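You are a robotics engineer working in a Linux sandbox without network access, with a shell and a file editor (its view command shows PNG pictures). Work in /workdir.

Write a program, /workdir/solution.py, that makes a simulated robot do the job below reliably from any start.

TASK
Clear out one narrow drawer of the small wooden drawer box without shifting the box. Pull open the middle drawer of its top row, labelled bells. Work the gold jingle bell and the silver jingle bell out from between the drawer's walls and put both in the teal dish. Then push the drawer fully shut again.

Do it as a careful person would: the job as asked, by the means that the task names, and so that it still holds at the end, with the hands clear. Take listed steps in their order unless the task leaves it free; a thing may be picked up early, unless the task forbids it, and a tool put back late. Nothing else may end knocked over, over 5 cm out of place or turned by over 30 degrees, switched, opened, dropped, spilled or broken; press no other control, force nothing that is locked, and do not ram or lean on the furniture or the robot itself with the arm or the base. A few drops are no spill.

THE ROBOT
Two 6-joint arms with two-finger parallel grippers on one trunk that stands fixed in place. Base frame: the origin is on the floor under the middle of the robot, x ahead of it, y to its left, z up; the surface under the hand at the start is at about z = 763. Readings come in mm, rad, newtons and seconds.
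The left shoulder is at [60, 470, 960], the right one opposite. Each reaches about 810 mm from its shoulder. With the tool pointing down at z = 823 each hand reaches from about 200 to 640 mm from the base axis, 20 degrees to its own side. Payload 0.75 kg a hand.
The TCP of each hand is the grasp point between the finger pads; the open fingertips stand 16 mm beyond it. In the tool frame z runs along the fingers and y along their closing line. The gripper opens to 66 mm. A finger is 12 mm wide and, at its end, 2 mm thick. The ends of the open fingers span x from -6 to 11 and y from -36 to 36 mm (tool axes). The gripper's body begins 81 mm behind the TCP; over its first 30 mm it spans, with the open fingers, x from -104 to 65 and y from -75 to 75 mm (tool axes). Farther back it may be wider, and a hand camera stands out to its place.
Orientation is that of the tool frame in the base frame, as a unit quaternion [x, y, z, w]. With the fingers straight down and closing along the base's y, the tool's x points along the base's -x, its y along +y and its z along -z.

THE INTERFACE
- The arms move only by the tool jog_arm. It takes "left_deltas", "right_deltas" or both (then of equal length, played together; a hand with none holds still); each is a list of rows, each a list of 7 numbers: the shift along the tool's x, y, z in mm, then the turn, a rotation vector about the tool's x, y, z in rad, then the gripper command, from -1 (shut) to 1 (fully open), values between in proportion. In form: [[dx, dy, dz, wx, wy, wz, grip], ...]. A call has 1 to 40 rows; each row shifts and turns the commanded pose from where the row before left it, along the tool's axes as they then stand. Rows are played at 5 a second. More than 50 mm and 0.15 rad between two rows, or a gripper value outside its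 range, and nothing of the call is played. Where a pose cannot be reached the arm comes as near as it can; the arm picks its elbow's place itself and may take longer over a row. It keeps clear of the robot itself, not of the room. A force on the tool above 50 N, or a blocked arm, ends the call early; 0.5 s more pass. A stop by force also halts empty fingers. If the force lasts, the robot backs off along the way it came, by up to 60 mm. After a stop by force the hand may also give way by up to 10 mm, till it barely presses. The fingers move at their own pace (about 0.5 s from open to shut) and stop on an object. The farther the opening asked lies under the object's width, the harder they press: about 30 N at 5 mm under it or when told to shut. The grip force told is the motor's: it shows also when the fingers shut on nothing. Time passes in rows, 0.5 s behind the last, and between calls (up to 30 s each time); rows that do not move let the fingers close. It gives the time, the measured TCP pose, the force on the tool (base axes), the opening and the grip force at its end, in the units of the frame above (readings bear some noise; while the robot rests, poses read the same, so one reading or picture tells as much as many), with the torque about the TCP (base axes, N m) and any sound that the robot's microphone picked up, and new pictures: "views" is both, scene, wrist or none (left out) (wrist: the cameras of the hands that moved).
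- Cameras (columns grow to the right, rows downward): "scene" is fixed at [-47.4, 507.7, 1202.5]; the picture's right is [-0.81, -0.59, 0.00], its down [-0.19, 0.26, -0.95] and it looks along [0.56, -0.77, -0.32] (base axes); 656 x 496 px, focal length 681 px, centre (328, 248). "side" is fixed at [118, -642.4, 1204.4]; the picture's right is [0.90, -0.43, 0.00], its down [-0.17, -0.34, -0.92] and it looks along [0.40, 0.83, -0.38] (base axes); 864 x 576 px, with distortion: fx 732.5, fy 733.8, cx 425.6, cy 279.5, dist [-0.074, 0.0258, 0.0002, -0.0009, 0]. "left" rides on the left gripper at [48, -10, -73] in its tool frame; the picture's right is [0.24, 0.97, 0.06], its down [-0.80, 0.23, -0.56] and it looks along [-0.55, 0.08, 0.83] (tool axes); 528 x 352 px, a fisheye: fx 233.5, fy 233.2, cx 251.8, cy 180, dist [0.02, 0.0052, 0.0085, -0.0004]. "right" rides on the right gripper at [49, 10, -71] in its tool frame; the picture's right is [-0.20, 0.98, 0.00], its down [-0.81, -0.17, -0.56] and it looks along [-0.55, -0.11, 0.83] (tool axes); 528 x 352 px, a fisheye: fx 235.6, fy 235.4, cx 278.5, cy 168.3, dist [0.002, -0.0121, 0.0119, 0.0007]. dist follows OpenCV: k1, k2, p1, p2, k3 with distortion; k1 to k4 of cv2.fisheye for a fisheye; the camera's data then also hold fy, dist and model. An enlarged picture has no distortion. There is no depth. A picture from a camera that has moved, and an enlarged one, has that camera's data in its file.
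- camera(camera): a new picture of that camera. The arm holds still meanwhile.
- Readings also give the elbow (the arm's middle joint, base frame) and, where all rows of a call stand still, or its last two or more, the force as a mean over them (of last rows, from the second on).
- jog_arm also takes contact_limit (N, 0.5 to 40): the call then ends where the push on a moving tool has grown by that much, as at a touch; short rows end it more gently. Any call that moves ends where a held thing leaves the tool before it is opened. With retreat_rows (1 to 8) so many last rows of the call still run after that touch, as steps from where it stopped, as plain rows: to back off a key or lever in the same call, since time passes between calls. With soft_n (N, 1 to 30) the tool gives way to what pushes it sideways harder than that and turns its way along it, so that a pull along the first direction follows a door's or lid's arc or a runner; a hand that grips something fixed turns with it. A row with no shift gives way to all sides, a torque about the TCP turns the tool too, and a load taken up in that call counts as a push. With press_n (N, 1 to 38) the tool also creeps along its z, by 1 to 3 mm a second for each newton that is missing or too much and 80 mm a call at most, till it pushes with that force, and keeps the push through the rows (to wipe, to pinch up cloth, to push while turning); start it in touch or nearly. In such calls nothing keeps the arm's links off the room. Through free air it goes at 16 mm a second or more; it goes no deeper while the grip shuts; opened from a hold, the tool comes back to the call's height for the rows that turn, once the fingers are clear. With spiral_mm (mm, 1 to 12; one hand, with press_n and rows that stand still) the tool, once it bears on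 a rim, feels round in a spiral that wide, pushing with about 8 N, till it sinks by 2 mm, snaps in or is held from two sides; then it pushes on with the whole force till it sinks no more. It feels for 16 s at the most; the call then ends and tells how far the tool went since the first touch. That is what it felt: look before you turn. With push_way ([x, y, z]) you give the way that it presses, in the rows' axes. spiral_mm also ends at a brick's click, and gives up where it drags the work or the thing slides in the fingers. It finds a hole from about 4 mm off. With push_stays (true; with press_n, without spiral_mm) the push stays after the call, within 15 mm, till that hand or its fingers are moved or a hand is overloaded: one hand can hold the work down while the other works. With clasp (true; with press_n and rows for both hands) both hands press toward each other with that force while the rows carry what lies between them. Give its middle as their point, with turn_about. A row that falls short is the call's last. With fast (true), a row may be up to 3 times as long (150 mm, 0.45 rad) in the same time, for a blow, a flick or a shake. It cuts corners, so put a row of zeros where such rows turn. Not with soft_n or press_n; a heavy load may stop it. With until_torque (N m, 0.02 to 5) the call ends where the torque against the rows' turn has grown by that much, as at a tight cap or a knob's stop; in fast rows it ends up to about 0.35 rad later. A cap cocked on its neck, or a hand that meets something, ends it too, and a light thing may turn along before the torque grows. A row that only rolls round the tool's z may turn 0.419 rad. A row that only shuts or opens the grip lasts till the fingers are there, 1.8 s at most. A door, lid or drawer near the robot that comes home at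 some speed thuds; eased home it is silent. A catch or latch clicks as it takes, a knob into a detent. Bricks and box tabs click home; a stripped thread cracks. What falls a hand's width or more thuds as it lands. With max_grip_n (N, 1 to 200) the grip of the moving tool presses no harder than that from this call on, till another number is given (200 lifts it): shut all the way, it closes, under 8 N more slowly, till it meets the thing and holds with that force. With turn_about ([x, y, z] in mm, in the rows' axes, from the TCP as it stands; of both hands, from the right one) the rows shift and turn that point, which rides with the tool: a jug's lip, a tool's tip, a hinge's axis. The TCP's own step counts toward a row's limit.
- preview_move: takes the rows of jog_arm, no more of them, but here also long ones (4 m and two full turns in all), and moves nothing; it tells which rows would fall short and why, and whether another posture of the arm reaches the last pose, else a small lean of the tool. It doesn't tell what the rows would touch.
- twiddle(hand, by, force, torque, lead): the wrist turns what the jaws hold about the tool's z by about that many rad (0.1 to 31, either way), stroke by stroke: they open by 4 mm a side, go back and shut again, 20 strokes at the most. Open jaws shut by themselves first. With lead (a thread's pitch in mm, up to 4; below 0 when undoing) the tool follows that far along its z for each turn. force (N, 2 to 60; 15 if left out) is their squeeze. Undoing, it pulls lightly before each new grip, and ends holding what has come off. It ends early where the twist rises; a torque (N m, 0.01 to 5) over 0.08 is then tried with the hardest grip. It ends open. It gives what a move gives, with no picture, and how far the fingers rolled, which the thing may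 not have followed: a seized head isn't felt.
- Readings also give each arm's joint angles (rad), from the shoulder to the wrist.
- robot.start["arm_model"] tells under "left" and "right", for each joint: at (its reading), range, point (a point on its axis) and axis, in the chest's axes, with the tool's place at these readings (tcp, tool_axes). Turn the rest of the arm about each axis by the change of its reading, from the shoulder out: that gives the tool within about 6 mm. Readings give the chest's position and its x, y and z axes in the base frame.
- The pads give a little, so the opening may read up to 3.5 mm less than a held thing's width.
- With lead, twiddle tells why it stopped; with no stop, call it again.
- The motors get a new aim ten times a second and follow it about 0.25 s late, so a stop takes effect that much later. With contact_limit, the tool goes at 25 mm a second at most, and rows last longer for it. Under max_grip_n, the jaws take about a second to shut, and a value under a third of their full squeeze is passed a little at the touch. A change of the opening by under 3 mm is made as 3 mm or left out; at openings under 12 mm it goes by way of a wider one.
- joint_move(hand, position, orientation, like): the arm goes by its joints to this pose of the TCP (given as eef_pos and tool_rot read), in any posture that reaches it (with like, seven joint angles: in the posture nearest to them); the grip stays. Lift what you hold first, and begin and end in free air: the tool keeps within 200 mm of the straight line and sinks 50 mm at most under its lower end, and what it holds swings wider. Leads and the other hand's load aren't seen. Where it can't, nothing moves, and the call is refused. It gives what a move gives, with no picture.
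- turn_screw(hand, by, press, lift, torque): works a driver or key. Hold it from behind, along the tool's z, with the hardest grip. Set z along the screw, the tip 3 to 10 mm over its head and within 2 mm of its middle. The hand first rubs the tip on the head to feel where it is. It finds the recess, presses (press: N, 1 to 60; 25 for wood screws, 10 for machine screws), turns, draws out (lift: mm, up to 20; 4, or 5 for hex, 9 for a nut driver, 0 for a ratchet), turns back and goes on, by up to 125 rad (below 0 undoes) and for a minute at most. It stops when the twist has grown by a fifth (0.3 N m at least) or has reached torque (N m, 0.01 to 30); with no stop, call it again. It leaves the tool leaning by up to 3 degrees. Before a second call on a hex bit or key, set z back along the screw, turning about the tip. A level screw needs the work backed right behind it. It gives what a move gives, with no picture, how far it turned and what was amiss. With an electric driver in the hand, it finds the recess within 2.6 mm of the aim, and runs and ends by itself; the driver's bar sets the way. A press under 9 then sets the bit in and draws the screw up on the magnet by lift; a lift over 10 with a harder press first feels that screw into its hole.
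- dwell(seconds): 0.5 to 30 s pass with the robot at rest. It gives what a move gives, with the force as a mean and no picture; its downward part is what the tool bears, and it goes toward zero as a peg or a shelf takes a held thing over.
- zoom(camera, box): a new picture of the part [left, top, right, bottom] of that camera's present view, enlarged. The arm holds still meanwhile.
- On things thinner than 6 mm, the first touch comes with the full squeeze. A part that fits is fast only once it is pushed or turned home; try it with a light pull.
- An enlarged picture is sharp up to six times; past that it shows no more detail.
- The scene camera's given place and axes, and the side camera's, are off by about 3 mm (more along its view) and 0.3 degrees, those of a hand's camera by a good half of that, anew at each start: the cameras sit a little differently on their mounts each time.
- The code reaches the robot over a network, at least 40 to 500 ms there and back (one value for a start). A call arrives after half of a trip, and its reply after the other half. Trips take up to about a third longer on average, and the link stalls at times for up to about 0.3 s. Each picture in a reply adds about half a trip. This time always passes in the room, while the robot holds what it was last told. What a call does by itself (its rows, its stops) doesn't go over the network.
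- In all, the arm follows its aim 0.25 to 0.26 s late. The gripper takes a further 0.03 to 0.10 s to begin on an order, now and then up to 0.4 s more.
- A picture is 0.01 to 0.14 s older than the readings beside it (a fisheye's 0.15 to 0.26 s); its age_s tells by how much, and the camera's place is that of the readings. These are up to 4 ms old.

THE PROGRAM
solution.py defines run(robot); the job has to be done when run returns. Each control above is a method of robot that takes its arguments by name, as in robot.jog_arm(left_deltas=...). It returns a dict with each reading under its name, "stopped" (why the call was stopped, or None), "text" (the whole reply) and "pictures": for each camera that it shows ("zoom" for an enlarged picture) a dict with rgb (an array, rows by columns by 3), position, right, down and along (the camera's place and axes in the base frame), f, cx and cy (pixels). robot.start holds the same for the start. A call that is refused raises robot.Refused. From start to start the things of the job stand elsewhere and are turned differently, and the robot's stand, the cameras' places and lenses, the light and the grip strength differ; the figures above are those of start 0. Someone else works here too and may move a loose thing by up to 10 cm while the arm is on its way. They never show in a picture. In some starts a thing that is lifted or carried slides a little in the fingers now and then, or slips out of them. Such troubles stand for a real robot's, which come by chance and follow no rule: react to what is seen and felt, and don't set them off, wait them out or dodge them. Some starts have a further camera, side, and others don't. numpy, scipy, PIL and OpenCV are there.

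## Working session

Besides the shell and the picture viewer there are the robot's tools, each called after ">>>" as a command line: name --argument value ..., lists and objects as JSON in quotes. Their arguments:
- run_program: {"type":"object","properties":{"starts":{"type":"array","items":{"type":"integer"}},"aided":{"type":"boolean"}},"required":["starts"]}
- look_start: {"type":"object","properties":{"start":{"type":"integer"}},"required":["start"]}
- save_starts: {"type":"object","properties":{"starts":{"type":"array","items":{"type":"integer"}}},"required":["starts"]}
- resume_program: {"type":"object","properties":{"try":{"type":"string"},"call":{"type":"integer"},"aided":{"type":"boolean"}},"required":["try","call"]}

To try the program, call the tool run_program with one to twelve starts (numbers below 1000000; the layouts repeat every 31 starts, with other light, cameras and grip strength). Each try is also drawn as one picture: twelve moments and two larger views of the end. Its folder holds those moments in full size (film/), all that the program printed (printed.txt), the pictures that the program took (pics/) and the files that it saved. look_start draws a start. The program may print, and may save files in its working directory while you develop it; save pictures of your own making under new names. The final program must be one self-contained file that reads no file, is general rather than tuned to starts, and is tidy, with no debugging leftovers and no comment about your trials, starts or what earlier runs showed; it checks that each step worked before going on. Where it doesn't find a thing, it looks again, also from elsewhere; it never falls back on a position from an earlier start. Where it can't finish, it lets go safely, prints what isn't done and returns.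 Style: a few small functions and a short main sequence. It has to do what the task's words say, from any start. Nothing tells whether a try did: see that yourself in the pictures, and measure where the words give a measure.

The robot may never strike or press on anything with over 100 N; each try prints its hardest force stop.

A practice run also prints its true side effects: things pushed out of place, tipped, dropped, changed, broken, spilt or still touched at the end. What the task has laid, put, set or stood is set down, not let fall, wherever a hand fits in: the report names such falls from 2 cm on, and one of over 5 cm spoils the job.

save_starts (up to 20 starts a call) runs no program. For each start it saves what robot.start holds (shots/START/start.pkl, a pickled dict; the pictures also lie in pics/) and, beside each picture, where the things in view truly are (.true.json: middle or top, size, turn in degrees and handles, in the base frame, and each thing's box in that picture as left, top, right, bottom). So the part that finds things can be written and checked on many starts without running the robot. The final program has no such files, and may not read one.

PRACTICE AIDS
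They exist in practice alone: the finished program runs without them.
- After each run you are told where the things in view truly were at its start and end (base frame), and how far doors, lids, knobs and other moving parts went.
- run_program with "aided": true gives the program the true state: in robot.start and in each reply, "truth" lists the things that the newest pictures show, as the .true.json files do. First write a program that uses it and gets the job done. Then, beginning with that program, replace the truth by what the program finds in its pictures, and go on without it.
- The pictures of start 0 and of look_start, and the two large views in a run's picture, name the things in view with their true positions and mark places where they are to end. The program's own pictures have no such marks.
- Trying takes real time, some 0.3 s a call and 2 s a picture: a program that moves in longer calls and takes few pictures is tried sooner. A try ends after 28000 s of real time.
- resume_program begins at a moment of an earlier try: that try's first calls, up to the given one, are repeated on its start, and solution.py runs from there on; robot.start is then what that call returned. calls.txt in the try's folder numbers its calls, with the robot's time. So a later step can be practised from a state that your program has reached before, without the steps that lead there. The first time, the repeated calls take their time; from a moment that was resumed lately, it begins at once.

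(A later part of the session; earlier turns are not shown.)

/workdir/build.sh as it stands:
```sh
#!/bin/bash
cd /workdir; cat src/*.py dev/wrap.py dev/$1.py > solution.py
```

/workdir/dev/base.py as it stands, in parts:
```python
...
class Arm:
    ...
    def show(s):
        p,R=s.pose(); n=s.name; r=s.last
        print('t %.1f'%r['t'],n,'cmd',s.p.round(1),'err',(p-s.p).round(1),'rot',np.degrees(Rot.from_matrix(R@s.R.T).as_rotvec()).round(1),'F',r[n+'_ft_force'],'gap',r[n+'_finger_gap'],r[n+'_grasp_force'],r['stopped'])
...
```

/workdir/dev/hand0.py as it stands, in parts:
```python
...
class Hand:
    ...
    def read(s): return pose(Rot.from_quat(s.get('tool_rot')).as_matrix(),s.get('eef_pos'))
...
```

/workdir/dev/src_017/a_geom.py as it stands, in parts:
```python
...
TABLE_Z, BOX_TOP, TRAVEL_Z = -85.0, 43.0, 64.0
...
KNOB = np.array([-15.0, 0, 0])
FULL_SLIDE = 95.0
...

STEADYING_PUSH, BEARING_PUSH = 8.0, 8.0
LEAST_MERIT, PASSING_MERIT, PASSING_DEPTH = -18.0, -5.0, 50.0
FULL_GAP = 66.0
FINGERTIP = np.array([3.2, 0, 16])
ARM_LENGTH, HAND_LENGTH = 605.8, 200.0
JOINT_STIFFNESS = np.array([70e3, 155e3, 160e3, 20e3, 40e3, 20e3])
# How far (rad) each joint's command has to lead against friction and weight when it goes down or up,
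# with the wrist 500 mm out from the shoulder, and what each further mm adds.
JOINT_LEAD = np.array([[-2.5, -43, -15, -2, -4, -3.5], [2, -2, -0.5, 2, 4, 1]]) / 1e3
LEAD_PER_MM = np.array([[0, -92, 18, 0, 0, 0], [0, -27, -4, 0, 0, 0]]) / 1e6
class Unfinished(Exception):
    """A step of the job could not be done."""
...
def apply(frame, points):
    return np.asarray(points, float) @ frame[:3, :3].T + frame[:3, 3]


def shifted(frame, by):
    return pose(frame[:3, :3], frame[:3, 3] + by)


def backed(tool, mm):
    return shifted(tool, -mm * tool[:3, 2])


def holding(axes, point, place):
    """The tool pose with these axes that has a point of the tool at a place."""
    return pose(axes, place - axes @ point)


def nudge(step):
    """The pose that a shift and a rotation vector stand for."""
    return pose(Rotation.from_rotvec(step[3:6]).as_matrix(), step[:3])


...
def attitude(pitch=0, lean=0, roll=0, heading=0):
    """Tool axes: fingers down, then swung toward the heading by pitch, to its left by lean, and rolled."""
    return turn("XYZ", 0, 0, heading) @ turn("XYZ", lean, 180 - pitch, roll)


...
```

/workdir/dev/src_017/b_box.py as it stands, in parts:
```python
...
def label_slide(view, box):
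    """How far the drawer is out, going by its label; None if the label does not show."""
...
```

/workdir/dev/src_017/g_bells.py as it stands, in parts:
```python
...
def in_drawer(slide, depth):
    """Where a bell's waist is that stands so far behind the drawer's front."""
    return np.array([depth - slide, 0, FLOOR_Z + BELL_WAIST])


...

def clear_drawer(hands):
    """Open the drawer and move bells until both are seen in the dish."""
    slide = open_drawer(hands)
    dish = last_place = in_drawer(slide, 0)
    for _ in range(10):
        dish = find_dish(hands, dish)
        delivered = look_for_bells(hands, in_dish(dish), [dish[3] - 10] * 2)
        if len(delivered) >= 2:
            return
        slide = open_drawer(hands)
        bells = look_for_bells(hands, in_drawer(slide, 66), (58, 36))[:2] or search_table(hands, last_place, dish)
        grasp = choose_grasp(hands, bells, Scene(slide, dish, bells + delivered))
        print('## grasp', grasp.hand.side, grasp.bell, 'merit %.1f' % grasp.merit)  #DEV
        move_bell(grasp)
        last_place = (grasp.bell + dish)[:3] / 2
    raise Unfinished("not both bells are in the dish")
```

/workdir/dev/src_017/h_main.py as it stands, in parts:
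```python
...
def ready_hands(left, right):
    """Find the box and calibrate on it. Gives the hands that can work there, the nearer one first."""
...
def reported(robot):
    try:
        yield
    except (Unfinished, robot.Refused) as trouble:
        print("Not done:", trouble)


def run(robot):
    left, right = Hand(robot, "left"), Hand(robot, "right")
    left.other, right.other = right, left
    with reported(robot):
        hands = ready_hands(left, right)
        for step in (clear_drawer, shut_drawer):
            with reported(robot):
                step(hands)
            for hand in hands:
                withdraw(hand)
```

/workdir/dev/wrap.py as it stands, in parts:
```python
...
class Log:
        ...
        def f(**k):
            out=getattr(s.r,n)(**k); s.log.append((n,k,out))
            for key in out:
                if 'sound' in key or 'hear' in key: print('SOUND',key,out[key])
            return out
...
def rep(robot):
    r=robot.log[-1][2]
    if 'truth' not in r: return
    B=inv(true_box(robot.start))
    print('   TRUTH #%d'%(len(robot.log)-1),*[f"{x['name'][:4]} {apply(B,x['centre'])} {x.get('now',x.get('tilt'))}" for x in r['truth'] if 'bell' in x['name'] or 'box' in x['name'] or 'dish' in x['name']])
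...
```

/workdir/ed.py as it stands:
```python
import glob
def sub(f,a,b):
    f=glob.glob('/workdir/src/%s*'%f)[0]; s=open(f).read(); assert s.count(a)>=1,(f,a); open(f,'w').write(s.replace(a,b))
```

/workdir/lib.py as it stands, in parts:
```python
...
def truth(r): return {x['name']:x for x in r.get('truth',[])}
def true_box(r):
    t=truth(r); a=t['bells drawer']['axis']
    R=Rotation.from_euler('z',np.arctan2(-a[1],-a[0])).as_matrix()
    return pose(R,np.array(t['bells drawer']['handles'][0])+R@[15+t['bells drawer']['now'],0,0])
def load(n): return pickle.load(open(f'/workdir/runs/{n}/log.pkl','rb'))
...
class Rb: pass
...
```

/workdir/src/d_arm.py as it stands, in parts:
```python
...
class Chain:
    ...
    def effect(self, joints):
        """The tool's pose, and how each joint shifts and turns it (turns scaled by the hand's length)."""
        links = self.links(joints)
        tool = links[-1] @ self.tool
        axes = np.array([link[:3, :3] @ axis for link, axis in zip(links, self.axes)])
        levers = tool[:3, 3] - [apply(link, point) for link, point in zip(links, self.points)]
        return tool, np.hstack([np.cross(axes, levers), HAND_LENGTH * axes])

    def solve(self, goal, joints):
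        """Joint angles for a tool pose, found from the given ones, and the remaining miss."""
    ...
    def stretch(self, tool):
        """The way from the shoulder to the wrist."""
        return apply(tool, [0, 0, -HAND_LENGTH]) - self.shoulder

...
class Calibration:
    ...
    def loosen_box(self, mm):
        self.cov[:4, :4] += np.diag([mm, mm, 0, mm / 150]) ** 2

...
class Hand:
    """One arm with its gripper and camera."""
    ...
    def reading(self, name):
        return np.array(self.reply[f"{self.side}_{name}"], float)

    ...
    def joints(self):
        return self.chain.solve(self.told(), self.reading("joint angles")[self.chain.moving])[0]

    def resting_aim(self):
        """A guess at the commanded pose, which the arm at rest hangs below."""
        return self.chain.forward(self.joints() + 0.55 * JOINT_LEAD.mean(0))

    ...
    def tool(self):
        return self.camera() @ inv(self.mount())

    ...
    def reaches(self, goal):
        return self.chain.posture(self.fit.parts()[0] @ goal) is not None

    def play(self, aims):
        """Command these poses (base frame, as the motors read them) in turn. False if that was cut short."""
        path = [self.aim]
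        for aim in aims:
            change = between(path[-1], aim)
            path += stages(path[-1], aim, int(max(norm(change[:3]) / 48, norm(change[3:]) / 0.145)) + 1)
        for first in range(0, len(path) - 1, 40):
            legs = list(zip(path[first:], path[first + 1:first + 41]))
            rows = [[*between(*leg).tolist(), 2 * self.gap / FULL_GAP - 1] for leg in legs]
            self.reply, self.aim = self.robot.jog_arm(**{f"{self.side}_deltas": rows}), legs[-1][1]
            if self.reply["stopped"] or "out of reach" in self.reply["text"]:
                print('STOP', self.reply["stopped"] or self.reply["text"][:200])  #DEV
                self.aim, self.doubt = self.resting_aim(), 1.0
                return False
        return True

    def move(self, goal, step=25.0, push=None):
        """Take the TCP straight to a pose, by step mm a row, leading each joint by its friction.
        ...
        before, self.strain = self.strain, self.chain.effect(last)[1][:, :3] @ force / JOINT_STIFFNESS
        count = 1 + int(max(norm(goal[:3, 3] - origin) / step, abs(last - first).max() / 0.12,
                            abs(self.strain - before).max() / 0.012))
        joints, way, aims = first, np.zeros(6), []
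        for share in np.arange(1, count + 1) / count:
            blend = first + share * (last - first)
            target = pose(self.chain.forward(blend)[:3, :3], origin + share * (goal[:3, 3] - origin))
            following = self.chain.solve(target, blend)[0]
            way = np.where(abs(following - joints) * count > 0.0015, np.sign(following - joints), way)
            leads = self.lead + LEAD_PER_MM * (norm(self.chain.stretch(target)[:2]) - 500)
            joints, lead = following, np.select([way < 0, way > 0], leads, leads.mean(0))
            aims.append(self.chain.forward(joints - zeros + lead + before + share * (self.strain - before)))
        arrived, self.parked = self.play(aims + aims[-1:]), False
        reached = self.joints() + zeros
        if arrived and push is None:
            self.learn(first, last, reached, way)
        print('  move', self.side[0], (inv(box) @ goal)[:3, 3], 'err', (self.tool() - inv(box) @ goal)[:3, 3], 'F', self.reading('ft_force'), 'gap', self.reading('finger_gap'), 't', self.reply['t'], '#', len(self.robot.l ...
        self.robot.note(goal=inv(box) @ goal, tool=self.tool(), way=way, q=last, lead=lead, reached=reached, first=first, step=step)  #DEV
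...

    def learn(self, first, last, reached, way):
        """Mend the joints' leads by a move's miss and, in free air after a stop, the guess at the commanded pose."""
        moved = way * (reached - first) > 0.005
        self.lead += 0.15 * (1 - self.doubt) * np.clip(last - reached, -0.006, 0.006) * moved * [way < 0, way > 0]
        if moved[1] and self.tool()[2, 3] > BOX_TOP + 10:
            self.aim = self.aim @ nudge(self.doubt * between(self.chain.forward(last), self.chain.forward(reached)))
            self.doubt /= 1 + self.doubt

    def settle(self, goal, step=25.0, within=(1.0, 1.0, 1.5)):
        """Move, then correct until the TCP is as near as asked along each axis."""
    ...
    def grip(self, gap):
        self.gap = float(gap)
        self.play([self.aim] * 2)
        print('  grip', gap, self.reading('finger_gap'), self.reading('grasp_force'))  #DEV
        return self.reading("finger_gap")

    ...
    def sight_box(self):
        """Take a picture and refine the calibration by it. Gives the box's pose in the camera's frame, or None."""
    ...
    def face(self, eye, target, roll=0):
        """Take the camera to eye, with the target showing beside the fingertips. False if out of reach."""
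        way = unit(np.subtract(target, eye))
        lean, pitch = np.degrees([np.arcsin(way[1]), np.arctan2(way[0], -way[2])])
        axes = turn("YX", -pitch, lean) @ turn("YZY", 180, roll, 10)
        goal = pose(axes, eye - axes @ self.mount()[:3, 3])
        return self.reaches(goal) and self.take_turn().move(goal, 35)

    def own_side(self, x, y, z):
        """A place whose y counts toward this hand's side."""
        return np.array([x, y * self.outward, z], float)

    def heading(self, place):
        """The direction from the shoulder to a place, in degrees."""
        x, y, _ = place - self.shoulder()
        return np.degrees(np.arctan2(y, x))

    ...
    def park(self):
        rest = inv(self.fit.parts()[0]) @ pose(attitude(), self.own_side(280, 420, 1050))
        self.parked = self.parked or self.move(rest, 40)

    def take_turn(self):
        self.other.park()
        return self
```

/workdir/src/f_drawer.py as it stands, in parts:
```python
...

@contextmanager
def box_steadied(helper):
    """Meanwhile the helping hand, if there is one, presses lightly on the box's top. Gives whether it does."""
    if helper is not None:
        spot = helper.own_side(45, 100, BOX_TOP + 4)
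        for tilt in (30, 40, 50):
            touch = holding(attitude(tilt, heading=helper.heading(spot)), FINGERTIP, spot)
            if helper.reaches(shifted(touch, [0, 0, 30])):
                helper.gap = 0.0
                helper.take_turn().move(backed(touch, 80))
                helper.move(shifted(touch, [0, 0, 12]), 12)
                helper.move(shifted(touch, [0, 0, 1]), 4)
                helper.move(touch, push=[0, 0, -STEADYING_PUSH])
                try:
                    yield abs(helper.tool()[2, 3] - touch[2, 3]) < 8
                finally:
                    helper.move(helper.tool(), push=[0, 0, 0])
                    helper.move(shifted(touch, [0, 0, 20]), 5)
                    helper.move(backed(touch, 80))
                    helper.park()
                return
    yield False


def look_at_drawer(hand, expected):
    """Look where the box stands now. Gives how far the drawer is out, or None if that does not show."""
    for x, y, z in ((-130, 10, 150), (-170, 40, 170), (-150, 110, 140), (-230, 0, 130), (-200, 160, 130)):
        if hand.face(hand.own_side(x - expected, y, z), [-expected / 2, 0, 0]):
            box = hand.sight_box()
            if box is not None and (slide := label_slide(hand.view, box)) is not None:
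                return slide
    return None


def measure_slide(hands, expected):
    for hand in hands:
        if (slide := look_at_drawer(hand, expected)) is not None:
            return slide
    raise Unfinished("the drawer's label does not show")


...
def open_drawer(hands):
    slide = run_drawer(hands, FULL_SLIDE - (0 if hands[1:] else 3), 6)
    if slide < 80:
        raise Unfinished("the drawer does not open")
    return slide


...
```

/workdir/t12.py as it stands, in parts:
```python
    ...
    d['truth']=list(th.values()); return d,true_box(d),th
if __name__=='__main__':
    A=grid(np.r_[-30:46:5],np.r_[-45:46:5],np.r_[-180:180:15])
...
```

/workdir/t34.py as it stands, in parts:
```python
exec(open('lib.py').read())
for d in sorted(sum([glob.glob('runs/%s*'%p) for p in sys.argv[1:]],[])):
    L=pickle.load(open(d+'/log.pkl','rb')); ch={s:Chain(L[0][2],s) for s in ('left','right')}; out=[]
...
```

```bash
cd /workdir && cp -r src dev/src_019 && cat > /tmp/e2.py <<'EOF'
import sys,re; sys.path.insert(0,'/workdir')
from ed import sub
s=open('/workdir/src/f_drawer.py').read()
head=s[:s.index('@contextmanager')]
new='''@contextmanager
def box_steadied(helpers):
    """Meanwhile a helping hand, if one reaches, presses lightly on the box's top. Gives that hand or None."""
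    for helper, tilt in itertools.product(helpers, (30, 40, 50)):
        spot = helper.own_side(45, 100, BOX_TOP + 4)
        touch = holding(attitude(tilt, heading=helper.heading(spot)), FINGERTIP, spot)
        if helper.reaches(shifted(touch, [5, 0, 30])):
            helper.gap = 0.0
            helper.take_turn().move(backed(touch, 80))
            helper.move(shifted(touch, [0, 0, 12]), 12)
            helper.move(shifted(touch, [0, 0, 1]), 4)
            helper.press([0, 0, -STEADYING_PUSH])
            try:
                yield helper if abs(helper.tool()[2, 3] - touch[2, 3]) < 8 else None
            finally:
                helper.press([0, 0, 0])
                helper.move(shifted(helper.tool(), [0, 0, 20]), 5)
                helper.move(backed(touch, 80))
                helper.park()
            return
    yield None


def look_at_drawer(hand, expected):
    """Look where the box stands now. Gives how far the drawer is out, or None if that does not show."""
    for x, y, z in ((-130, 10, 150), (-170, 40, 170), (-150, 110, 140), (-230, 0, 130), (-200, 160, 130)):
        if hand.face(hand.own_side(x - expected, y, z), [-expected / 2, 0, 0]):
            box = hand.sight_box()
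            if box is not None and (slide := label_slide(hand.view, box)) is not None:
                return slide
    return None


def knob_grasp(slide):
    return holding(attitude(50), FINGERTIP - [0, 0, 8], KNOB - [slide, 0, 0])


class Drawer:
    """The bells drawer: how far it is out and how many newtons it takes to run it."""

    def __init__(self, hands):
        self.hands, self.slide, self.drag = hands, 0.0, 0.0

    def measure(self, expected):
        slides = (look_at_drawer(hand, expected) for hand in self.hands)
        self.slide = next((slide for slide in slides if slide is not None), None)
        if self.slide is None:
            raise Unfinished("the drawer's label does not show")

    def brace(self, helper, way, slide):
        """Hold the box against the drag. Gives the force that the hand on the knob is to apply.

        With no hand on the box, bearing down on the knob gives the box its hold on the table.
        """
        pull, down = np.array([-way * self.drag, 0, 0]), 3 * max(self.drag, 0)
        if helper is None:
            return pull - [0, 0, min(3 + down, TIPPING_MOMENT / (slide - KNOB[0]), HARDEST_PUSH)]
        if down > 4:
            helper.press(-pull / 2 - [0, 0, min(STEADYING_PUSH + down, HARDEST_PUSH)])
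        return pull

    def draw(self, to, helper):
        """With the knob in the fingers, feel the drag in short legs till the drawer follows, then ease it there."""
        hand, way, leg = self.hands[0], np.sign(to - self.slide), 7.0
        for _ in range(16):
            slide = (knob_grasp(0) - hand.tool())[0, 3]
            leg = min(leg, way * (to - slide) - 10)
            if leg < 4:
                hand.move(knob_grasp(to), 1, self.brace(helper, way, to))
                break
            goal = knob_grasp(slide + way * leg)
            if not hand.move(goal, 1 + leg / 20, self.brace(helper, way, slide + way * leg)):
                break
            lag = way * (hand.tool() - goal)[0, 3]
            self.drag, leg = min(self.drag + lag / HAND_GIVE, HARDEST_PUSH), 7.0 if lag > 3 else 40.0
            print('  leg lag %.1f drag %.1f' % (lag, self.drag)); rep(hand.robot)  #DEV
        rep(hand.robot)  #DEV
        hand.press([0, 0, 0])

    def work_knob(self, to, helper):
        """Take the knob, run the drawer to a slide and let go."""
        hand, grasp = self.hands[0], knob_grasp(self.slide)
        hand.gap = 36.0
        hand.move(shifted(grasp, [-45, 0, 15]))
        hand.move(shifted(grasp, [-15, 0, 3]), 8)
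        hand.fit.loosen_box(1)
        hand.sight_box()
        if hand.settle(grasp, 4, (1.5, 0.5, 1.5)) and 6 < hand.grip(0) < 19:
            rep(hand.robot)  #DEV
            self.draw(to, helper)
        hand.grip(36)
        hand.move(shifted(hand.tool(), [-25, 0, 10]), 8)
        hand.move(shifted(hand.tool(), [0, 0, 90]))
        rep(hand.robot)  #DEV

    def run(self, to, within):
        """Pull or push till the drawer is seen to be within so many mm of a slide."""
        self.measure(FULL_SLIDE)
        for beyond in (1, 2, 3.5):
            if abs(self.slide - to) <= within:
                break
            rep(self.hands[0].robot)  #DEV
            with box_steadied(self.hands[1:]) as helper:
                rep(self.hands[0].robot)  #DEV
                self.work_knob(to + np.sign(to - self.slide) * beyond, helper)
            rep(self.hands[0].robot)  #DEV
            for hand in self.hands:
                hand.fit.loosen_box(1.5)
            for hand in self.hands[1:]:
                look_at_drawer(hand, to)
            self.measure(to)

    def open(self):
        self.run(FULL_SLIDE - (0 if self.hands[1:] else 2), 6)
        if self.slide < 80:
            raise Unfinished("the drawer does not open")

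    def shut(self):
        self.run(0, 1)
        if self.slide > 2:
            raise Unfinished("the drawer is not fully shut")


'''
open('/workdir/src/f_drawer.py','w').write(head+new)
sub('a','STEADYING_PUSH, BEARING_PUSH = 8.0, 8.0\n','STEADYING_PUSH, HARDEST_PUSH, TIPPING_MOMENT = 8.0, 24.0, 700.0\n')
sub('a','ARM_LENGTH, HAND_LENGTH = 605.8, 200.0\n','ARM_LENGTH, HAND_LENGTH = 605.8, 200.0\nHAND_GIVE = 3.0  # mm for each newton\n')
sub('d','''            way = np.where(abs(following - joints) * count > 0.0015, np.sign(following - joints), way)
''','''            urge = (following - joints) * count + np.clip(self.strain - before, -0.01, 0.01)
            way = np.where(abs(urge) > 0.0015, np.sign(urge), way)
''')
sub('d','''    def learn(self''','''    def press(self, force):
        """Stay in touch and change the force (N) that the tool applies."""
        return self.move(self.tool(), push=force)

    def learn(self''')
sub('d','''                self.aim, self.doubt = self.resting_aim(), 1.0
''','''                self.aim, self.doubt = self.resting_aim() if self.reply["stopped"] else self.aim, 1.0
''')
sub('g','''def clear_drawer(hands):
    """Open the drawer and move bells until both are seen in the dish."""
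    slide = open_drawer(hands)
    dish = last_place = in_drawer(slide, 0)
''','''def clear_drawer(drawer):
    """Open the drawer and move bells until both are seen in the dish."""
    drawer.open()
    hands = drawer.hands
    dish = last_place = in_drawer(drawer.slide, 0)
''')
sub('g','''        slide = open_drawer(hands)
''','''        drawer.open()
        slide = drawer.slide
''')
sub('h','''        hands = ready_hands(left, right)
        for step in (clear_drawer, shut_drawer):
            with reported(robot):
                step(hands)
            for hand in hands:
''','''        drawer = Drawer(ready_hands(left, right))
        for step in (clear_drawer, Drawer.shut):
            with reported(robot):
                step(drawer)
            for hand in drawer.hands:
''')
EOF
python /tmp/e2.py; cat > dev/drw.py <<'EOF'
def main(robot):
    left, right = Hand(robot, "left"), Hand(robot, "right")
    left.other, right.other = right, left
    drawer = Drawer(ready_hands(left, right))
    drawer.open()
    drawer.shut()


EOF
./build.sh drw; cat > dl.sh <<'EOF'
#!/bin/bash
for d in runs/$1*; do echo "== $d"; grep -E 'TRUTH|leg|STOP|SOUND|Not done|Error|grip 0' $d/out.txt | sed -E 's/.*TRUTH (#[0-9]+).*bell \[[^]]*\] ([-0-9.]+).*smal \[ *([-0-9.]+) +([-0-9.]+)[^]]*\] ([0-9]+).*/\1 s\2 (\3,\4,t\5)/; s/ +/ /g' | tr '\n' ';' | cut -c1-2500; echo; done
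EOF
chmod +x dl.sh
```

```text
(no output)
```

>>> run_program --starts '[2031,2030,17]' --aided true

```text
start 2031: the program ran to its end; ended at 277 s after 150 calls; force stops 2, the hardest at 50 N; side effects: organiser was pushed out of place; picture: runs/020_start2031/film.png
truly, at the start (base frame, mm): bells drawer middle [551.0, -2.0, 835.0], slid to 0.0 (shut 0.0, open 95.0); sorting dish middle [361.0, -135.0, 764.0], turned -8.0 degrees; small drawer box middle [560.0, -2.0, 814.0], turned -93.0 degrees; buttons drawer middle [555.0, 91.0, 835.0], slid to 0.0 (shut 0.0, open 95.0); twine drawer middle [546.0, -95.0, 835.0], slid to 0.0 (shut 0.0, open 95.0); foam drawer middle [555.0, 91.0, 774.0], slid to 0.0 (shut 0.0, open 95.0); enamel dot backing film middle [516.0, 212.0, 751.0], turned -133.0 degrees; spare drawer middle [546.0, -95.0, 774.0], slid to 0.0 (shut 0.0, open 95.0); gems drawer middle [551.0, -2.0, 774.0], slid to 0.0 (shut 0.0, open 95.0); cream pulpboard tag middle [486.0, 353.0, 751.0], turned -123.0 degrees; blue pulpboard tag middle [557.0, 296.0, 751.0], turned -141.0 degrees; ink pad lid middle [642.0, -304.0, 763.0], turned -76.0 degrees; cocoa card middle [546.0, -455.0, 758.0], turned -91.0 degrees
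truly, at the end (base frame, mm): bells drawer middle [578.0, 57.0, 835.0], slid to 25.8 (shut 0.0, open 95.0); sorting dish middle [361.0, -135.0, 764.0], turned -8.0 degrees; small drawer box middle [607.0, 78.0, 814.0], turned -53.0 degrees; twine drawer middle [655.0, -3.0, 835.0], slid to 0.0 (shut 0.0, open 95.0); buttons drawer middle [543.0, 147.0, 835.0], slid to 0.0 (shut 0.0, open 95.0); gems drawer middle [599.0, 72.0, 774.0], slid to 0.0 (shut 0.0, open 95.0); spare drawer middle [655.0, -3.0, 774.0], slid to 0.0 (shut 0.0, open 95.0); foam drawer middle [543.0, 147.0, 774.0], slid to 0.0 (shut 0.0, open 95.0); ink pad lid middle [642.0, -304.0, 763.0], turned -76.0 degrees; cream pulpboard tag middle [486.0, 353.0, 751.0], turned -123.0 degrees; enamel dot backing film middle [511.0, 238.0, 751.0], turned -138.0 degrees; stamp press lid middle [793.0, -61.0, 762.0], turned to -1.2 degrees (shut 0.0, open 186.0); hinged stamp press middle [799.0, -63.0, 759.0], turned -103.0 degrees; white plastic tub middle [784.0, -248.0, 800.0], turned -95.0 degrees; paper coffee filter middle [784.0, -248.0, 797.0], turned -93.0 degrees; blue pulpboard tag middle [557.0, 296.0, 751.0], turned -141.0 degrees
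truly, parts that move: bells drawer slides from 0 (shut) to 95 (open) mm: 0 at the start, 0 to 51.8 on the way, 25.8 at the end; buttons drawer slides from 0 (shut) to 95 (open) mm: 0 at the start, 0 to 0 on the way, 0 at the end; twine drawer slides from 0 (shut) to 95 (open) mm: 0 at the start, 0 to 0 on the way, 0 at the end; foam drawer slides from 0 (shut) to 95 (open) mm: 0 at the start, 0 to 0 on the way, 0 at the end; spare drawer slides from 0 (shut) to 95 (open) mm: 0 at the start, 0 to 0 on the way, 0 at the end; gems drawer slides from 0 (shut) to 95 (open) mm: 0 at the start, 0 to 0 on the way, 0 at the end; pull tab slides from 0 (shut) to 12 (open) mm: -0 at the start, -0 to -0 on the way, -0 at the end; press crank turns from 0 (shut) to 1080 (open) degrees: 0 at the start, 0 to 0 on the way, 0 at the end

start 2030: the program ran to its end; ended at 172 s after 90 calls; force stops 0; side effects: none; picture: runs/020_start2030/film.png
truly, at the start (base frame, mm): bells drawer middle [558.0, 21.0, 835.0], slid to 0.0 (shut 0.0, open 95.0); sorting dish middle [370.0, -92.0, 764.0], turned -140.0 degrees; small drawer box middle [568.0, 21.0, 814.0], turned -89.0 degrees; buttons drawer middle [557.0, 114.0, 835.0], slid to 0.0 (shut 0.0, open 95.0); enamel dot backing film middle [496.0, 227.0, 751.0], turned -88.0 degrees; twine drawer middle [559.0, -72.0, 835.0], slid to 0.0 (shut 0.0, open 95.0); foam drawer middle [557.0, 114.0, 774.0], slid to 0.0 (shut 0.0, open 95.0); gems drawer middle [558.0, 21.0, 774.0], slid to 0.0 (shut 0.0, open 95.0); spare drawer middle [559.0, -72.0, 774.0], slid to 0.0 (shut 0.0, open 95.0); blue pulpboard tag middle [569.0, 320.0, 751.0], turned -27.0 degrees
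truly, at the end (base frame, mm): bells drawer middle [556.0, 20.0, 835.0], slid to 0.2 (shut 0.0, open 95.0); sorting dish middle [370.0, -92.0, 764.0], turned -140.0 degrees; small drawer box middle [566.0, 20.0, 814.0], turned -90.0 degrees; twine spool middle [533.0, -57.0, 837.0], turned -90.0 degrees; buttons drawer middle [557.0, 113.0, 835.0], slid to 0.0 (shut 0.0, open 95.0); twine drawer middle [556.0, -74.0, 835.0], slid to 0.0 (shut 0.0, open 95.0); gems drawer middle [556.0, 20.0, 774.0], slid to 0.0 (shut 0.0, open 95.0); foam drawer middle [557.0, 113.0, 774.0], slid to 0.0 (shut 0.0, open 95.0); spare drawer middle [556.0, -74.0, 774.0], slid to 0.0 (shut 0.0, open 95.0); enamel dot backing film middle [496.0, 227.0, 751.0], turned -88.0 degrees; large enamel dot middle [472.0, 254.0, 753.0], turned -88.0 degrees; large enamel dot middle [484.0, 255.0, 753.0], turned -88.0 degrees; large enamel dot middle [495.0, 255.0, 753.0], turned -88.0 degrees; large enamel dot middle [507.0, 255.0, 753.0], turned -88.0 degrees; stamp press lid middle [717.0, -30.0, 762.0], turned to -1.2 degrees (shut 0.0, open 186.0); hinged stamp press middle [724.0, -30.0, 759.0], turned -89.0 degrees
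truly, parts that move: bells drawer slides from 0 (shut) to 95 (open) mm: 0 at the start, 0 to 95 on the way, 0.2 at the end; buttons drawer slides from 0 (shut) to 95 (open) mm: 0 at the start, 0 to 0 on the way, 0 at the end; twine drawer slides from 0 (shut) to 95 (open) mm: 0 at the start, 0 to 0 on the way, 0 at the end; foam drawer slides from 0 (shut) to 95 (open) mm: 0 at the start, 0 to 0 on the way, 0 at the end; gems drawer slides from 0 (shut) to 95 (open) mm: 0 at the start, 0 to 0 on the way, 0 at the end; spare drawer slides from 0 (shut) to 95 (open) mm: 0 at the start, 0 to 0 on the way, 0 at the end; pull tab slides from 0 (shut) to 12 (open) mm: 0 at the start, 0 to 0 on the way, 0 at the end; stamp press lid turns from 0 (shut) to 186 (open) degrees: -1.2 at the start, -1.2 to -1.2 on the way, -1.2 at the end

start 17: the program ran to its end; ended at 157 s after 89 calls; force stops 0; side effects: none; picture: runs/020_start17/film.png
truly, at the start (base frame, mm): bells drawer middle [550.0, 793.0, 844.0], slid to 0.0 (shut 0.0, open 95.0); sorting dish middle [407.0, 597.0, 772.0], turned 1.0 degrees; small drawer box middle [560.0, 795.0, 824.0], turned -84.0 degrees; front of the card base middle [420.0, -192.0, 760.0], turned to -0.0 degrees (shut 0.0, open 178.0); folded red card base middle [420.0, -192.0, 760.0], turned -84.0 degrees; blank pulpboard tag middle [599.0, -31.0, 760.0], turned -80.0 degrees; cocoa card middle [619.0, 346.0, 768.0], turned -82.0 degrees; twine drawer middle [560.0, 701.0, 844.0], slid to 0.0 (shut 0.0, open 95.0); kraft pulpboard tag middle [636.0, -97.0, 760.0], turned -98.0 degrees; tag with a heart outline middle [614.0, -170.0, 760.0], turned -82.0 degrees; spare drawer middle [560.0, 701.0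, 783.0], slid to 0.0 (shut 0.0, open 95.0); ink pad lid middle [688.0, 510.0, 772.0], turned -67.0 degrees; clear stamp block middle [644.0, 201.0, 773.0], turned -83.0 degrees; glass craft mat middle [693.0, 343.0, 763.0], turned -84.0 degrees; tag with embossing powder middle [633.0, -247.0, 760.0], turned -95.0 degrees; ink pad middle [747.0, 396.0, 774.0], turned -80.0 degrees
truly, at the end (base frame, mm): bells drawer middle [551.0, 794.0, 844.0], slid to 0.0 (shut 0.0, open 95.0); sorting dish middle [407.0, 597.0, 772.0], turned 1.0 degrees; small drawer box middle [560.0, 795.0, 824.0], turned -84.0 degrees; twine spool middle [536.0, 716.0, 848.0], turned -84.0 degrees; buttons drawer middle [541.0, 887.0, 844.0], slid to 0.0 (shut 0.0, open 95.0); twine drawer middle [560.0, 702.0, 844.0], slid to 0.0 (shut 0.0, open 95.0); gems drawer middle [551.0, 794.0, 783.0], slid to 0.0 (shut 0.0, open 95.0); foam drawer middle [541.0, 887.0, 783.0], slid to 0.0 (shut 0.0, open 95.0); spare drawer middle [560.0, 702.0, 783.0], slid to 0.0 (shut 0.0, open 95.0); small enamel dot middle [429.0, 977.0, 762.0], turned -33.0 degrees; small enamel dot middle [421.0, 982.0, 762.0], turned -33.0 degrees; small enamel dot middle [435.0, 986.0, 762.0], turned -33.0 degrees; large enamel dot middle [412.0, 988.0, 762.0], turned -33.0 degrees; small enamel dot middle [428.0, 991.0, 762.0], turned -33.0 degrees; enamel dot backing film middle [448.0, 991.0, 760.0], turned -33.0 degrees; large enamel dot middle [418.0, 997.0, 762.0], turned -33.0 degrees
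truly, parts that move: bells drawer slides from 0 (shut) to 95 (open) mm: 0 at the start, 0 to 90.9 on the way, 0 at the end; front of the card base turns from 0 (shut) to 178 (open) degrees: -0 at the start, -0 to -0 on the way, -0 at the end; twine drawer slides from 0 (shut) to 95 (open) mm: 0 at the start, 0 to 0 on the way, 0 at the end; spare drawer slides from 0 (shut) to 95 (open) mm: 0 at the start, 0 to 0 on the way, 0 at the end; gems drawer slides from 0 (shut) to 95 (open) mm: 0 at the start, 0 to 0 on the way, 0 at the end; pull tab slides from 0 (shut) to 12 (open) mm: 0 at the start, 0 to 0 on the way, 0 at the end; buttons drawer slides from 0 (shut) to 95 (open) mm: 0 at the start, 0 to 0 on the way, 0 at the end; foam drawer slides from 0 (shut) to 95 (open) mm: 0 at the start, 0 to 0 on the way, 0 at the end
```

```bash
cd /workdir && ./dl.sh 020
```

```text
== runs/020_start17
#27 s0.0 (68.6,0.8,t0);#27 s0.0 (68.6,0.8,t0); grip 0 15.1 31.2;#36 s0.0 (68.5,-0.2,t0); leg lag 3.2 drag 1.1;#37 s3.8 (68.5,-0.2,t0); leg lag 0.6 drag 1.3;#38 s10.5 (67.5,-0.1,t0); leg lag -0.8 drag 1.0;#39 s50.6 (67.5,-0.1,t0); leg lag -1.0 drag 0.7;#40 s81.4 (65.5,0.1,t2);#41 s90.7 (64.5,0.2,t3);#45 s90.9 (67.5,-0.1,t0);#45 s90.9 (67.5,-0.1,t0);#49 s90.9 (67.5,-0.1,t0);#49 s90.9 (67.5,-0.1,t0); grip 0 15.1 31.0;#55 s90.9 (67.5,-0.1,t0); leg lag 2.0 drag 1.3;#56 s86.3 (67.5,-0.1,t0); leg lag 2.2 drag 2.1;#57 s48.5 (67.6,0.9,t0); leg lag 1.5 drag 2.6;#58 s10.9 (67.6,0.9,t0);#59 s1.5 (67.6,0.9,t0);#63 s1.1 (68.6,0.8,t0);#63 s1.1 (68.6,0.8,t0);#65 s1.1 (68.6,0.8,t0);#65 s1.1 (68.6,0.8,t0); grip 0 14.9 30.6;#70 s1.1 (68.6,0.8,t0);#71 s1.1 (68.6,0.8,t0);#75 s1.0 (68.6,0.8,t0);#75 s1.0 (68.6,0.8,t0);#77 s1.0 (68.6,0.8,t0);#77 s1.0 (68.6,0.8,t0); grip 0 15.1 31.6;#82 s1.0 (68.6,0.8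,t0);#83 s-0.0 (68.6,0.8,t0);#87 s0.0 (68.6,0.8,t0);#87 s0.0 (68.6,0.8,t0);

== runs/020_start2030
#27 s0.0 (69.,0.2,t0);#32 s0.0 (68.,-0.8,t0); grip 0 15.0 33.3;#38 s0.3 (68.,-0.8,t0); leg lag 0.2 drag 0.1;#39 s6.7 (68.,-0.8,t0); leg lag 0.6 drag 0.3;#40 s46.0 (68.,-0.8,t0); leg lag 0.0 drag 0.3;#41 s85.6 (68.,-0.8,t0);#42 s95.0 (67.,-0.8,t0);#46 s94.3 (67.,-0.8,t0);#50 s94.3 (67.,-0.8,t0);#58 s94.3 (67.,-0.8,t0);#63 s94.3 (67.,-0.8,t0); grip 0 15.0 33.2;#72 s94.8 (67.,-0.8,t0); leg lag 0.3 drag 0.4;#73 s87.9 (67.,-0.8,t0); leg lag 0.8 drag 0.7;#74 s48.9 (67.,-0.8,t0); leg lag 0.0 drag 0.7;#75 s9.2 (67.,-0.8,t0);#76 s0.2 (67.,-0.8,t0);#80 s0.2 (67.,-0.8,t0);#84 s0.2 (67.,-0.8,t0);

== runs/020_start2031
#31 s0.0 (68.1,0.1,t0);#36 s0.0 (68.1,0.1,t0); grip 0 15.0 33.3;#41 s-0.0 (68.1,0.1,t0); leg lag 5.3 drag 1.8;#42 s0.0 (67.1,-0.9,t0); leg lag 4.4 drag 3.3;#44 s0.2 (64.2,-1.,t0); leg lag 2.9 drag 4.2;#46 s1.4 (61.2,-1.2,t0);STOP stopped in row 2 (left hand): the force on the tool passed its limit at 50 N (the readings are from after the stop); the commanded pose is now the measured one; leg lag 8.2 drag 6.9;#48 s1.5 (30.1,-0.7,t0); leg lag 5.8 drag 8.9;#50 s1.8 (28.,0.1,t0);STOP stopped in row 2 (left hand): the force on the tool passed its limit at 50 N (the readings are from after the stop); the commanded pose is now the measured one; leg lag 5.2 drag 10.6;#52 s1.8 (27.,0.1,t0); leg lag 6.7 drag 12.9;#54 s1.9 (27.,1.1,t0); leg lag 3.3 drag 14.0;#56 s4.3 (25.,2.,t0); leg lag 1.9 drag 14.6;#58 s8.7 (24.,1.9,t0); leg lag -3.6 drag 13.4;#60 s43.9 (22.9,2.9,t0);#62 s51.8 (20.9,3.8,t0);#66 s50.7 (62.8,26.9,t0);#70 s50.7 (62.8,26.9,t0);#90 s50.7 (62.8,26.9,t0);#95 s50.7 (62.8,26.9,t0); grip 0 0.0 25.1;#107 s26.7 (96.1,60.6,t0);#111 s26.7 (96.1,60.6,t0);#123 s26.7 (96.1,60.6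,t0);#128 s26.7 (96.1,60.6,t0); grip 0 0.0 22.8;#140 s25.8 (111.,82.4,t0);#144 s25.8 (111.,82.4,t0);
```

```bash
cd /workdir && python - <<'EOF'
exec(open('lib.py').read())
L=load('020_start2031'); B=inv(true_box(L[0][2]))
for i in range(33,67):
    n,k,r=L[i]
    if 'goal' not in k: continue
    s='left' if 'left_deltas' in k else 'right'
    t=truth(r)
    print(i,s[0],'L',apply(B,r['left_eef_pos']),np.array(r['left_ft_force']),'R',apply(B,r['right_eef_pos']),np.array(r['right_ft_force']),'box',apply(B,t['small drawer box']['centre'])[:2],t['small drawer box'].get('yaw',t['small drawer box'].get('turn')),t['bells drawer']['now'])
print(t['small drawer box'])
EOF
```

```text
33 l L [ 10.5 135.2 124.6] [-14.   10.9  -1.5] R [-182.4 -444.4  214.8] [8.9 3.  0.7] box [68.1  0.1] -93.0 0.0
34 l L [ 43.6 113.4  67.1] [-16.   11.1   0.3] R [-182.4 -444.4  214.8] [8.8 3.2 0.8] box [68.1  0.1] -93.0 0.0
35 l L [ 44.1 113.7  57.2] [-1.3  0.9  5.4] R [-182.4 -444.4  214.8] [8.2 3.3 2.1] box [68.1  0.1] -93.0 0.0
36 l L [ 43.6 114.5  57.1] [ 8.9 -6.3 16. ] R [-182.4 -444.4  214.8] [9.1 2.8 1.3] box [68.1  0.1] -93.0 0.0
37 r L [ 43.6 114.5  57.1] [ 8.9 -5.6 16.2] R [-73.2  17.5  24.2] [ -5.8 -15.    4.2] box [68.1  0.1] -93.0 0.0
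38 r L [ 43.6 114.5  57.1] [ 8.3 -6.2 16.4] R [-44.9  15.3  12.6] [ -8.1 -16.3   4.8] box [68.1  0.1] -93.0 0.0
40 r L [ 43.6 114.5  57.1] [ 8.  -5.6 16.6] R [-28.6  16.2   9.5] [-10.1 -16.9   3.8] box [68.1  0.1] -93.0 0.0
42 r L [ 42.7 113.8  57.2] [-3.6  1.8 15.8] R [-30.4  16.7   9.6] [16.9 22.9 -9.5] box [67.1 -0.9] -93.0 0.0
43 l L [ 41.7 114.1  57.4] [ 5.8 -6.1 24.9] R [-31.   16.6   9.6] [ 16.4  22.3 -10.2] box [66.1  0. ] -93.0 0.1
44 r L [ 40.5 113.5  57.5] [ 4.3 -7.1 27.5] R [-33.   16.4   9.4] [ 22.4  26.1 -10.4] box [64.2 -1. ] -93.0 0.2
45 l L [ 39.6 113.9  57.3] [ 10.  -11.2  31.9] R [-34.   16.9   9.2] [18.6 22.9 -8.7] box [63.2 -1.1] -93.0 0.2
46 r L [ 38.7 113.6  57.5] [  8.3 -10.4  33.8] R [-37.2  16.9   9.2] [20.4 19.7 -9.5] box [61.2 -1.2] -94.0 1.4
47 l L [ 36.7 111.6  56.8] [ 0.9 -1.3 -0.3] R [-38.3  17.2   9.7] [-3.5 -3.1  0.7] box [60.2 -1.2] -94.0 1.4
48 r L [ 36.8 112.7  57.1] [ 0.7 -1.1  1.8] R [-69.3  17.3   9. ] [14.  18.6 -2. ] box [30.1 -0.7] -94.0 1.5
49 l L [ 36.2 113.8  57.5] [  6.1 -13.1  37.2] R [-70.3  17.7   8.8] [12.9 18.3 -2.6] box [28.1 -0.8] -94.0 1.5
50 r L [ 36.  114.   57.4] [  5.8 -12.5  38.7] R [-70.6  17.8   8.6] [18.8 20.4  0.1] box [28.   0.1] -94.0 1.8
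51 l L [ 34.2 113.9  57.1] [ 0.7 -0.5  1.6] R [-72.4  18.7   9.1] [-2.9 -8.9 -0.2] box [27.   0.1] -94.0 1.8
52 r L [ 34.2 113.9  57.1] [0.4 0.3 1.4] R [-72.4  18.7   9. ] [10.3 16.9  0.5] box [27.   0.1] -94.0 1.8
53 l L [ 34.3 114.6  57.4] [  9.6 -17.9  29.6] R [-72.5  19.1   8.9] [ 6.6  2.3 -0.2] box [27.   1.1] -94.0 1.8
54 r L [ 34.3 114.7  57.4] [  8.6 -17.9  32. ] R [-72.7  18.9   8.6] [11.6  5.2  0.1] box [27.   1.1] -94.0 1.9
55 l L [ 34.3 114.5  57.4] [-4.8 -9.7 27.6] R [-72.8  19.    8.6] [11.8  5.8  0.4] box [26.  1.] -94.0 1.9
56 r L [ 33.9 115.1  57.3] [-5.2 -9.5 29.9] R [-76.4  20.7   8.4] [15.9  4.2  0.8] box [25.  2.] -94.0 4.3
57 l L [ 33.8 115.1  57.4] [  2.1 -13.9  32. ] R [-76.6  20.7   8.4] [15.2  4.9  0.3] box [25.  2.] -94.0 4.5
58 r L [ 33.6 115.5  57.4] [ -2.5 -10.1  32.3] R [-81.6  21.9   8.2] [18.7 12.9  0.4] box [24.   1.9] -95.0 8.7
59 l L [ 33.6 115.5  57.4] [ -3.5 -10.7  32.3] R [-81.8  22.    8.3] [18.4 12.   0.2] box [24.   1.9] -95.0 8.8
60 r L [ 33.  116.5  57.5] [ -3.7 -10.7  33.1] R [-119.2   24.9    7.9] [17.6 15.3  0.6] box [22.9  2.9] -95.0 43.9
61 l L [ 32.8 116.7  57.6] [  5.7 -15.2  32.1] R [-119.7   25.1    8. ] [17.8 15.4  0.4] box [22.9  2.9] -95.0 44.2
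62 r L [ 32.6 117.1  57.6] [  5.  -15.7  33.8] R [-129.1   27.3    7.5] [18.4 18.1 -0.5] box [20.9  3.8] -96.0 51.8
63 r L [ 38.3 126.8  57.4] [  8.2 -12.6  30.7] R [-112.5   23.9    7.9] [-14.4 -14.8  -0.3] box [37.4 13.6] -90.0 51.8
65 r L [ 41.7 132.   57.3] [ 4.  -5.6 32. ] R [-97.8  11.4  10.4] [ 6.4 12.2 -9.9] box [47.1 19.1] -87.0 50.8
66 r L [ 45.1 138.2  57.4] [ 5.5 -3.4 31. ] R [-67.   -3.8  92.6] [ 0.  -1.6 -7.3] box [62.8 26.9] -80.0 50.7
{'name': 'small drawer box', 'centre': [556.0, 25.0, 814.0], 'size': [284.0, 135.0, 128.0], 'yaw': -80.0, 'tilt': 0, 'foot_top_z': [750.0, 878.0]}
```

```bash
cd /workdir; cat > t35.py <<'EOF'
exec(open('lib.py').read())
np.set_printoptions(precision=1)
def replay(run):
    L=load(run); r=Rb(); r.start=L[0][2]; H={s:Hand(r,s) for s in ('left','right')}
    for i,(n,k,rp) in enumerate(L):
        if n!='jog_arm': continue
        if rp['stopped']: return
        for s,h in H.items():
            for row in k.get(s+'_deltas',[]): h.aim=h.aim@nudge(np.array(row[:6]))
            h.reply=rp; q=h.joints(); c=h.chain.solve(h.aim,q)[0]
            E=h.chain.effect(q)[1]; tau=-(E[:,:3]@h.reading('ft_force')+E[:,3:]/200@h.reading('moment')*1000)
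            yield i,s,c-q,tau,h,k
if __name__=='__main__':
    rows=list((i,s,d,t) for i,s,d,t,h,k in replay(sys.argv[1]))
    for i,s,d,t in rows:
        if 35<=i<=46: print(i,s[0],d*1e3,t/1e3)
    for s in ('left','right'):
        D=np.array([d for i,x,d,t in rows if x==s]); T=np.array([t for i,x,d,t in rows if x==s])
        print(s,[np.round(np.polyfit(D[:,j],T[:,j],1)[0]/1e3) for j in range(6)])
EOF
python t35.py 020_start2031
```

```text
35 l [  0.4  -3.6   5.9  -6.1 -13.1   1.3] [-0.   2.7  1.1 -0.1 -0.2 -0. ]
35 r [ -4.2 -11.5  -3.    0.7  -1.9  -5. ] [-0.4  0.2  3.  -0.1  2.3 -0.1]
36 l [ 0.3 29.7 19.6 -1.  19.8 -1.1] [ 0.1 10.8  9.4  0.   3.8  0.1]
36 r [ -4.2 -11.5  -3.    0.7  -1.9  -5. ] [-0.3 -0.1  2.8 -0.   2.4 -0. ]
37 l [ 0.3 29.7 19.6 -1.  19.8 -1.1] [ 0.4 11.   9.5  0.1  3.9  0.1]
37 r [  0.9 -13.9   1.4  -6.7 -12.1   4.9] [ 3.   0.6 -3.  -0.6 -3.4 -0.1]
38 l [ 0.3 29.7 19.6 -1.  19.8 -1.1] [-0.  11.2  9.6 -0.   4.   0.1]
38 r [ -4.   -3.4 -17.6  -5.3  -6.   -3.2] [ 2.8  0.7 -3.2 -0.7 -3.6 -0.1]
40 l [ 0.3 29.7 19.6 -1.  19.8 -1.1] [ 0.2 11.2  9.5 -0.   3.9  0.1]
40 r [ -3.1 -10.9  -5.5  -3.9 -10.1   1.8] [ 2.3 -0.1 -3.8 -0.7 -3.8  0.1]
41 l [-0.3 29.6 19.9  2.  19.  -3.3] [ 0.4 10.5  8.9  0.1  3.6  0.1]
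41 r [ -2.5 -11.1  -2.8  -8.5  -8.8   5.7] [ 3.2  0.1 -4.4 -0.8 -3.9  0. ]
42 l [-1.5 29.9 20.2 -0.3 16.7 -4. ] [-0.5  9.9  5.5 -0.   1.4  0.1]
42 r [  9.1 -58.7  17.   -2.3  -1.9  15. ] [-1.1 -2.6  3.8  0.9  4.7  0. ]
43 l [-8.  50.6 33.1 -8.3 23.9 -2.8] [-0.9 16.1 12.2 -0.2  4.3  0.1]
43 r [  8.5 -56.5  12.6  -0.7   0.4  11.2] [-1.1 -3.1  3.3  0.8  4.5  0.1]
44 l [ -9.4  50.9  34.  -10.   18.5   0.5] [-1.9 17.7 13.1 -0.5  4.5  0.2]
44 r [ 21.  -53.2   7.4  13.1   3.7  -1. ] [ 0.7 -2.7  4.6  1.4  4.7  0.1]
45 l [-12.7  68.3  39.4  -6.8  34.4   0.3] [-1.8 20.9 16.8 -0.6  6.3  0.1]
45 r [ 19.4 -52.5   5.4  14.    4.9  -4.4] [-0.2 -2.   4.3  1.3  4.4  0.1]
46 l [-13.4  68.6  40.8  -8.4  28.9   2.2] [-2.1 21.9 17.  -0.6  6.1  0.2]
46 r [ 29.3 -51.1   6.1  18.2   7.6  -6.6] [ 1.8 -2.4  3.8  1.4  4.2  0. ]
left [np.float64(152.0), np.float64(246.0), np.float64(336.0), np.float64(47.0), np.float64(148.0), np.float64(7.0)]
right [np.float64(-11.0), np.float64(61.0), np.float64(220.0), np.float64(43.0), np.float64(288.0), np.float64(3.0)]
```

```bash
cd /workdir && cat > t36.py <<'EOF'
from t35 import *
for d in sorted(sum([glob.glob('runs/%s*'%p) for p in sys.argv[1:]],[])):
    rows={'left':[],'right':[]}
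    for i,s,dq,t,h,k in replay(d[5:]):
        if s+'_deltas' not in k or 'goal' not in k or k['goal'][2,3]<70: continue
        q=h.joints(); T,E=h.chain.effect(q); back=-HAND_LENGTH*T[:3,2]
        Jw=E[:,:3]+np.cross(E[:,3:]/200,back)
        rows[s].append(np.r_[dq[:3],-(Jw@h.reading('ft_force'))[:3],norm(h.chain.stretch(T)[:2])])
    out=[]
    for s,R in rows.items():
        if len(R)<10: continue
        R=np.array(R); ks=[]
        for j in range(3):
            A=np.c_[R[:,j],R[:,6],np.ones(len(R))]; c=np.linalg.lstsq(A,R[:,3+j],rcond=None)[0]
            ks.append('%4.0f(%.2f)'%(c[0]/1e3,1-np.var(A@c-R[:,3+j])/np.var(R[:,3+j])))
        out.append(s[0]+' '+' '.join(ks))
    print(d[5:],*out)
EOF
python t36.py 020 019_start203
```

```text
019_start2030 l   21(0.18)  145(0.92)   85(0.62) r   39(0.42)  143(0.92)  149(0.60)
019_start2031 l   11(0.23)  159(0.95)   85(0.68) r   25(0.29)  139(0.88)   71(0.64)
019_start2033 l   92(0.39)  141(0.96)  160(0.58) r   81(0.32)  137(0.99)  147(0.68)
019_start2034 l   44(0.40)  135(0.94)   95(0.64) r   23(0.24)  134(0.90)  123(0.56)
019_start2037 l   -0(0.08)   25(0.22)    3(0.22) r   41(0.54)  146(0.95)  181(0.74)
020_start17 l   69(0.21)  135(0.97)  246(0.83)
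020_start2030 l   -8(0.39)  136(0.84)   72(0.71) r   33(0.23)  145(0.91)   56(0.64)
020_start2031 r   81(0.34)  131(0.93)  272(0.81)
```

```bash
cd /workdir; cat > t37.py <<'EOF'
from t35 import *
R=[]
for d in sorted(sum([glob.glob('runs/%s*'%p) for p in sys.argv[1:]],[])):
    for i,s,dq,t,h,k in replay(d[5:]):
        if s+'_deltas' not in k or 'goal' not in k or k['goal'][2,3]<70: continue
        q=h.joints(); T,E=h.chain.effect(q); back=-HAND_LENGTH*T[:3,2]
        Jw=E[:,:3]+np.cross(E[:,3:]/200,back)
        mid=(JOINT_LEAD+LEAD_PER_MM*(norm(h.chain.stretch(T)[:2])-500)).mean(0)
        R.append(np.r_[(dq-mid)@E[:,:3],h.reading('ft_force'),(dq-mid)[:3],-(Jw@h.reading('ft_force'))[:3],-(E[:3,:3]@h.reading('ft_force'))])
R=np.array(R); print(len(R),R[:,:3].std(0))
for j in range(3):
  for o in (9,12):
    c=np.polyfit(R[:,o+j],R[:,6+j],1); print(j,o,'K %.0f'%(1e-3/c[0]),'off %.1f'%(c[1]*1e3),'sd %.1f -> %.1f'%(R[:,6+j].std()*1e3,(np.polyval(c,R[:,o+j])-R[:,6+j]).std()*1e3))
c=np.polyfit(R[:,5],R[:,2],1); print(c,(np.polyval(c,R[:,5])-R[:,2]).std())
EOF
python t37.py 018
```

```text
535 [2.1 2.1 8.1]
0 9 K 231 off 0.8 sd 4.7 -> 4.4
0 12 K 1538 off 0.3 sd 4.7 -> 4.6
1 9 K 147 off 4.5 sd 19.2 -> 6.4
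1 12 K 1059 off -0.9 sd 19.2 -> 19.1
2 9 K 246 off 4.4 sd 11.4 -> 8.6
2 12 K 598 off 3.7 sd 11.4 -> 8.6
[-0.8 -1.8] 7.427810161358951
```

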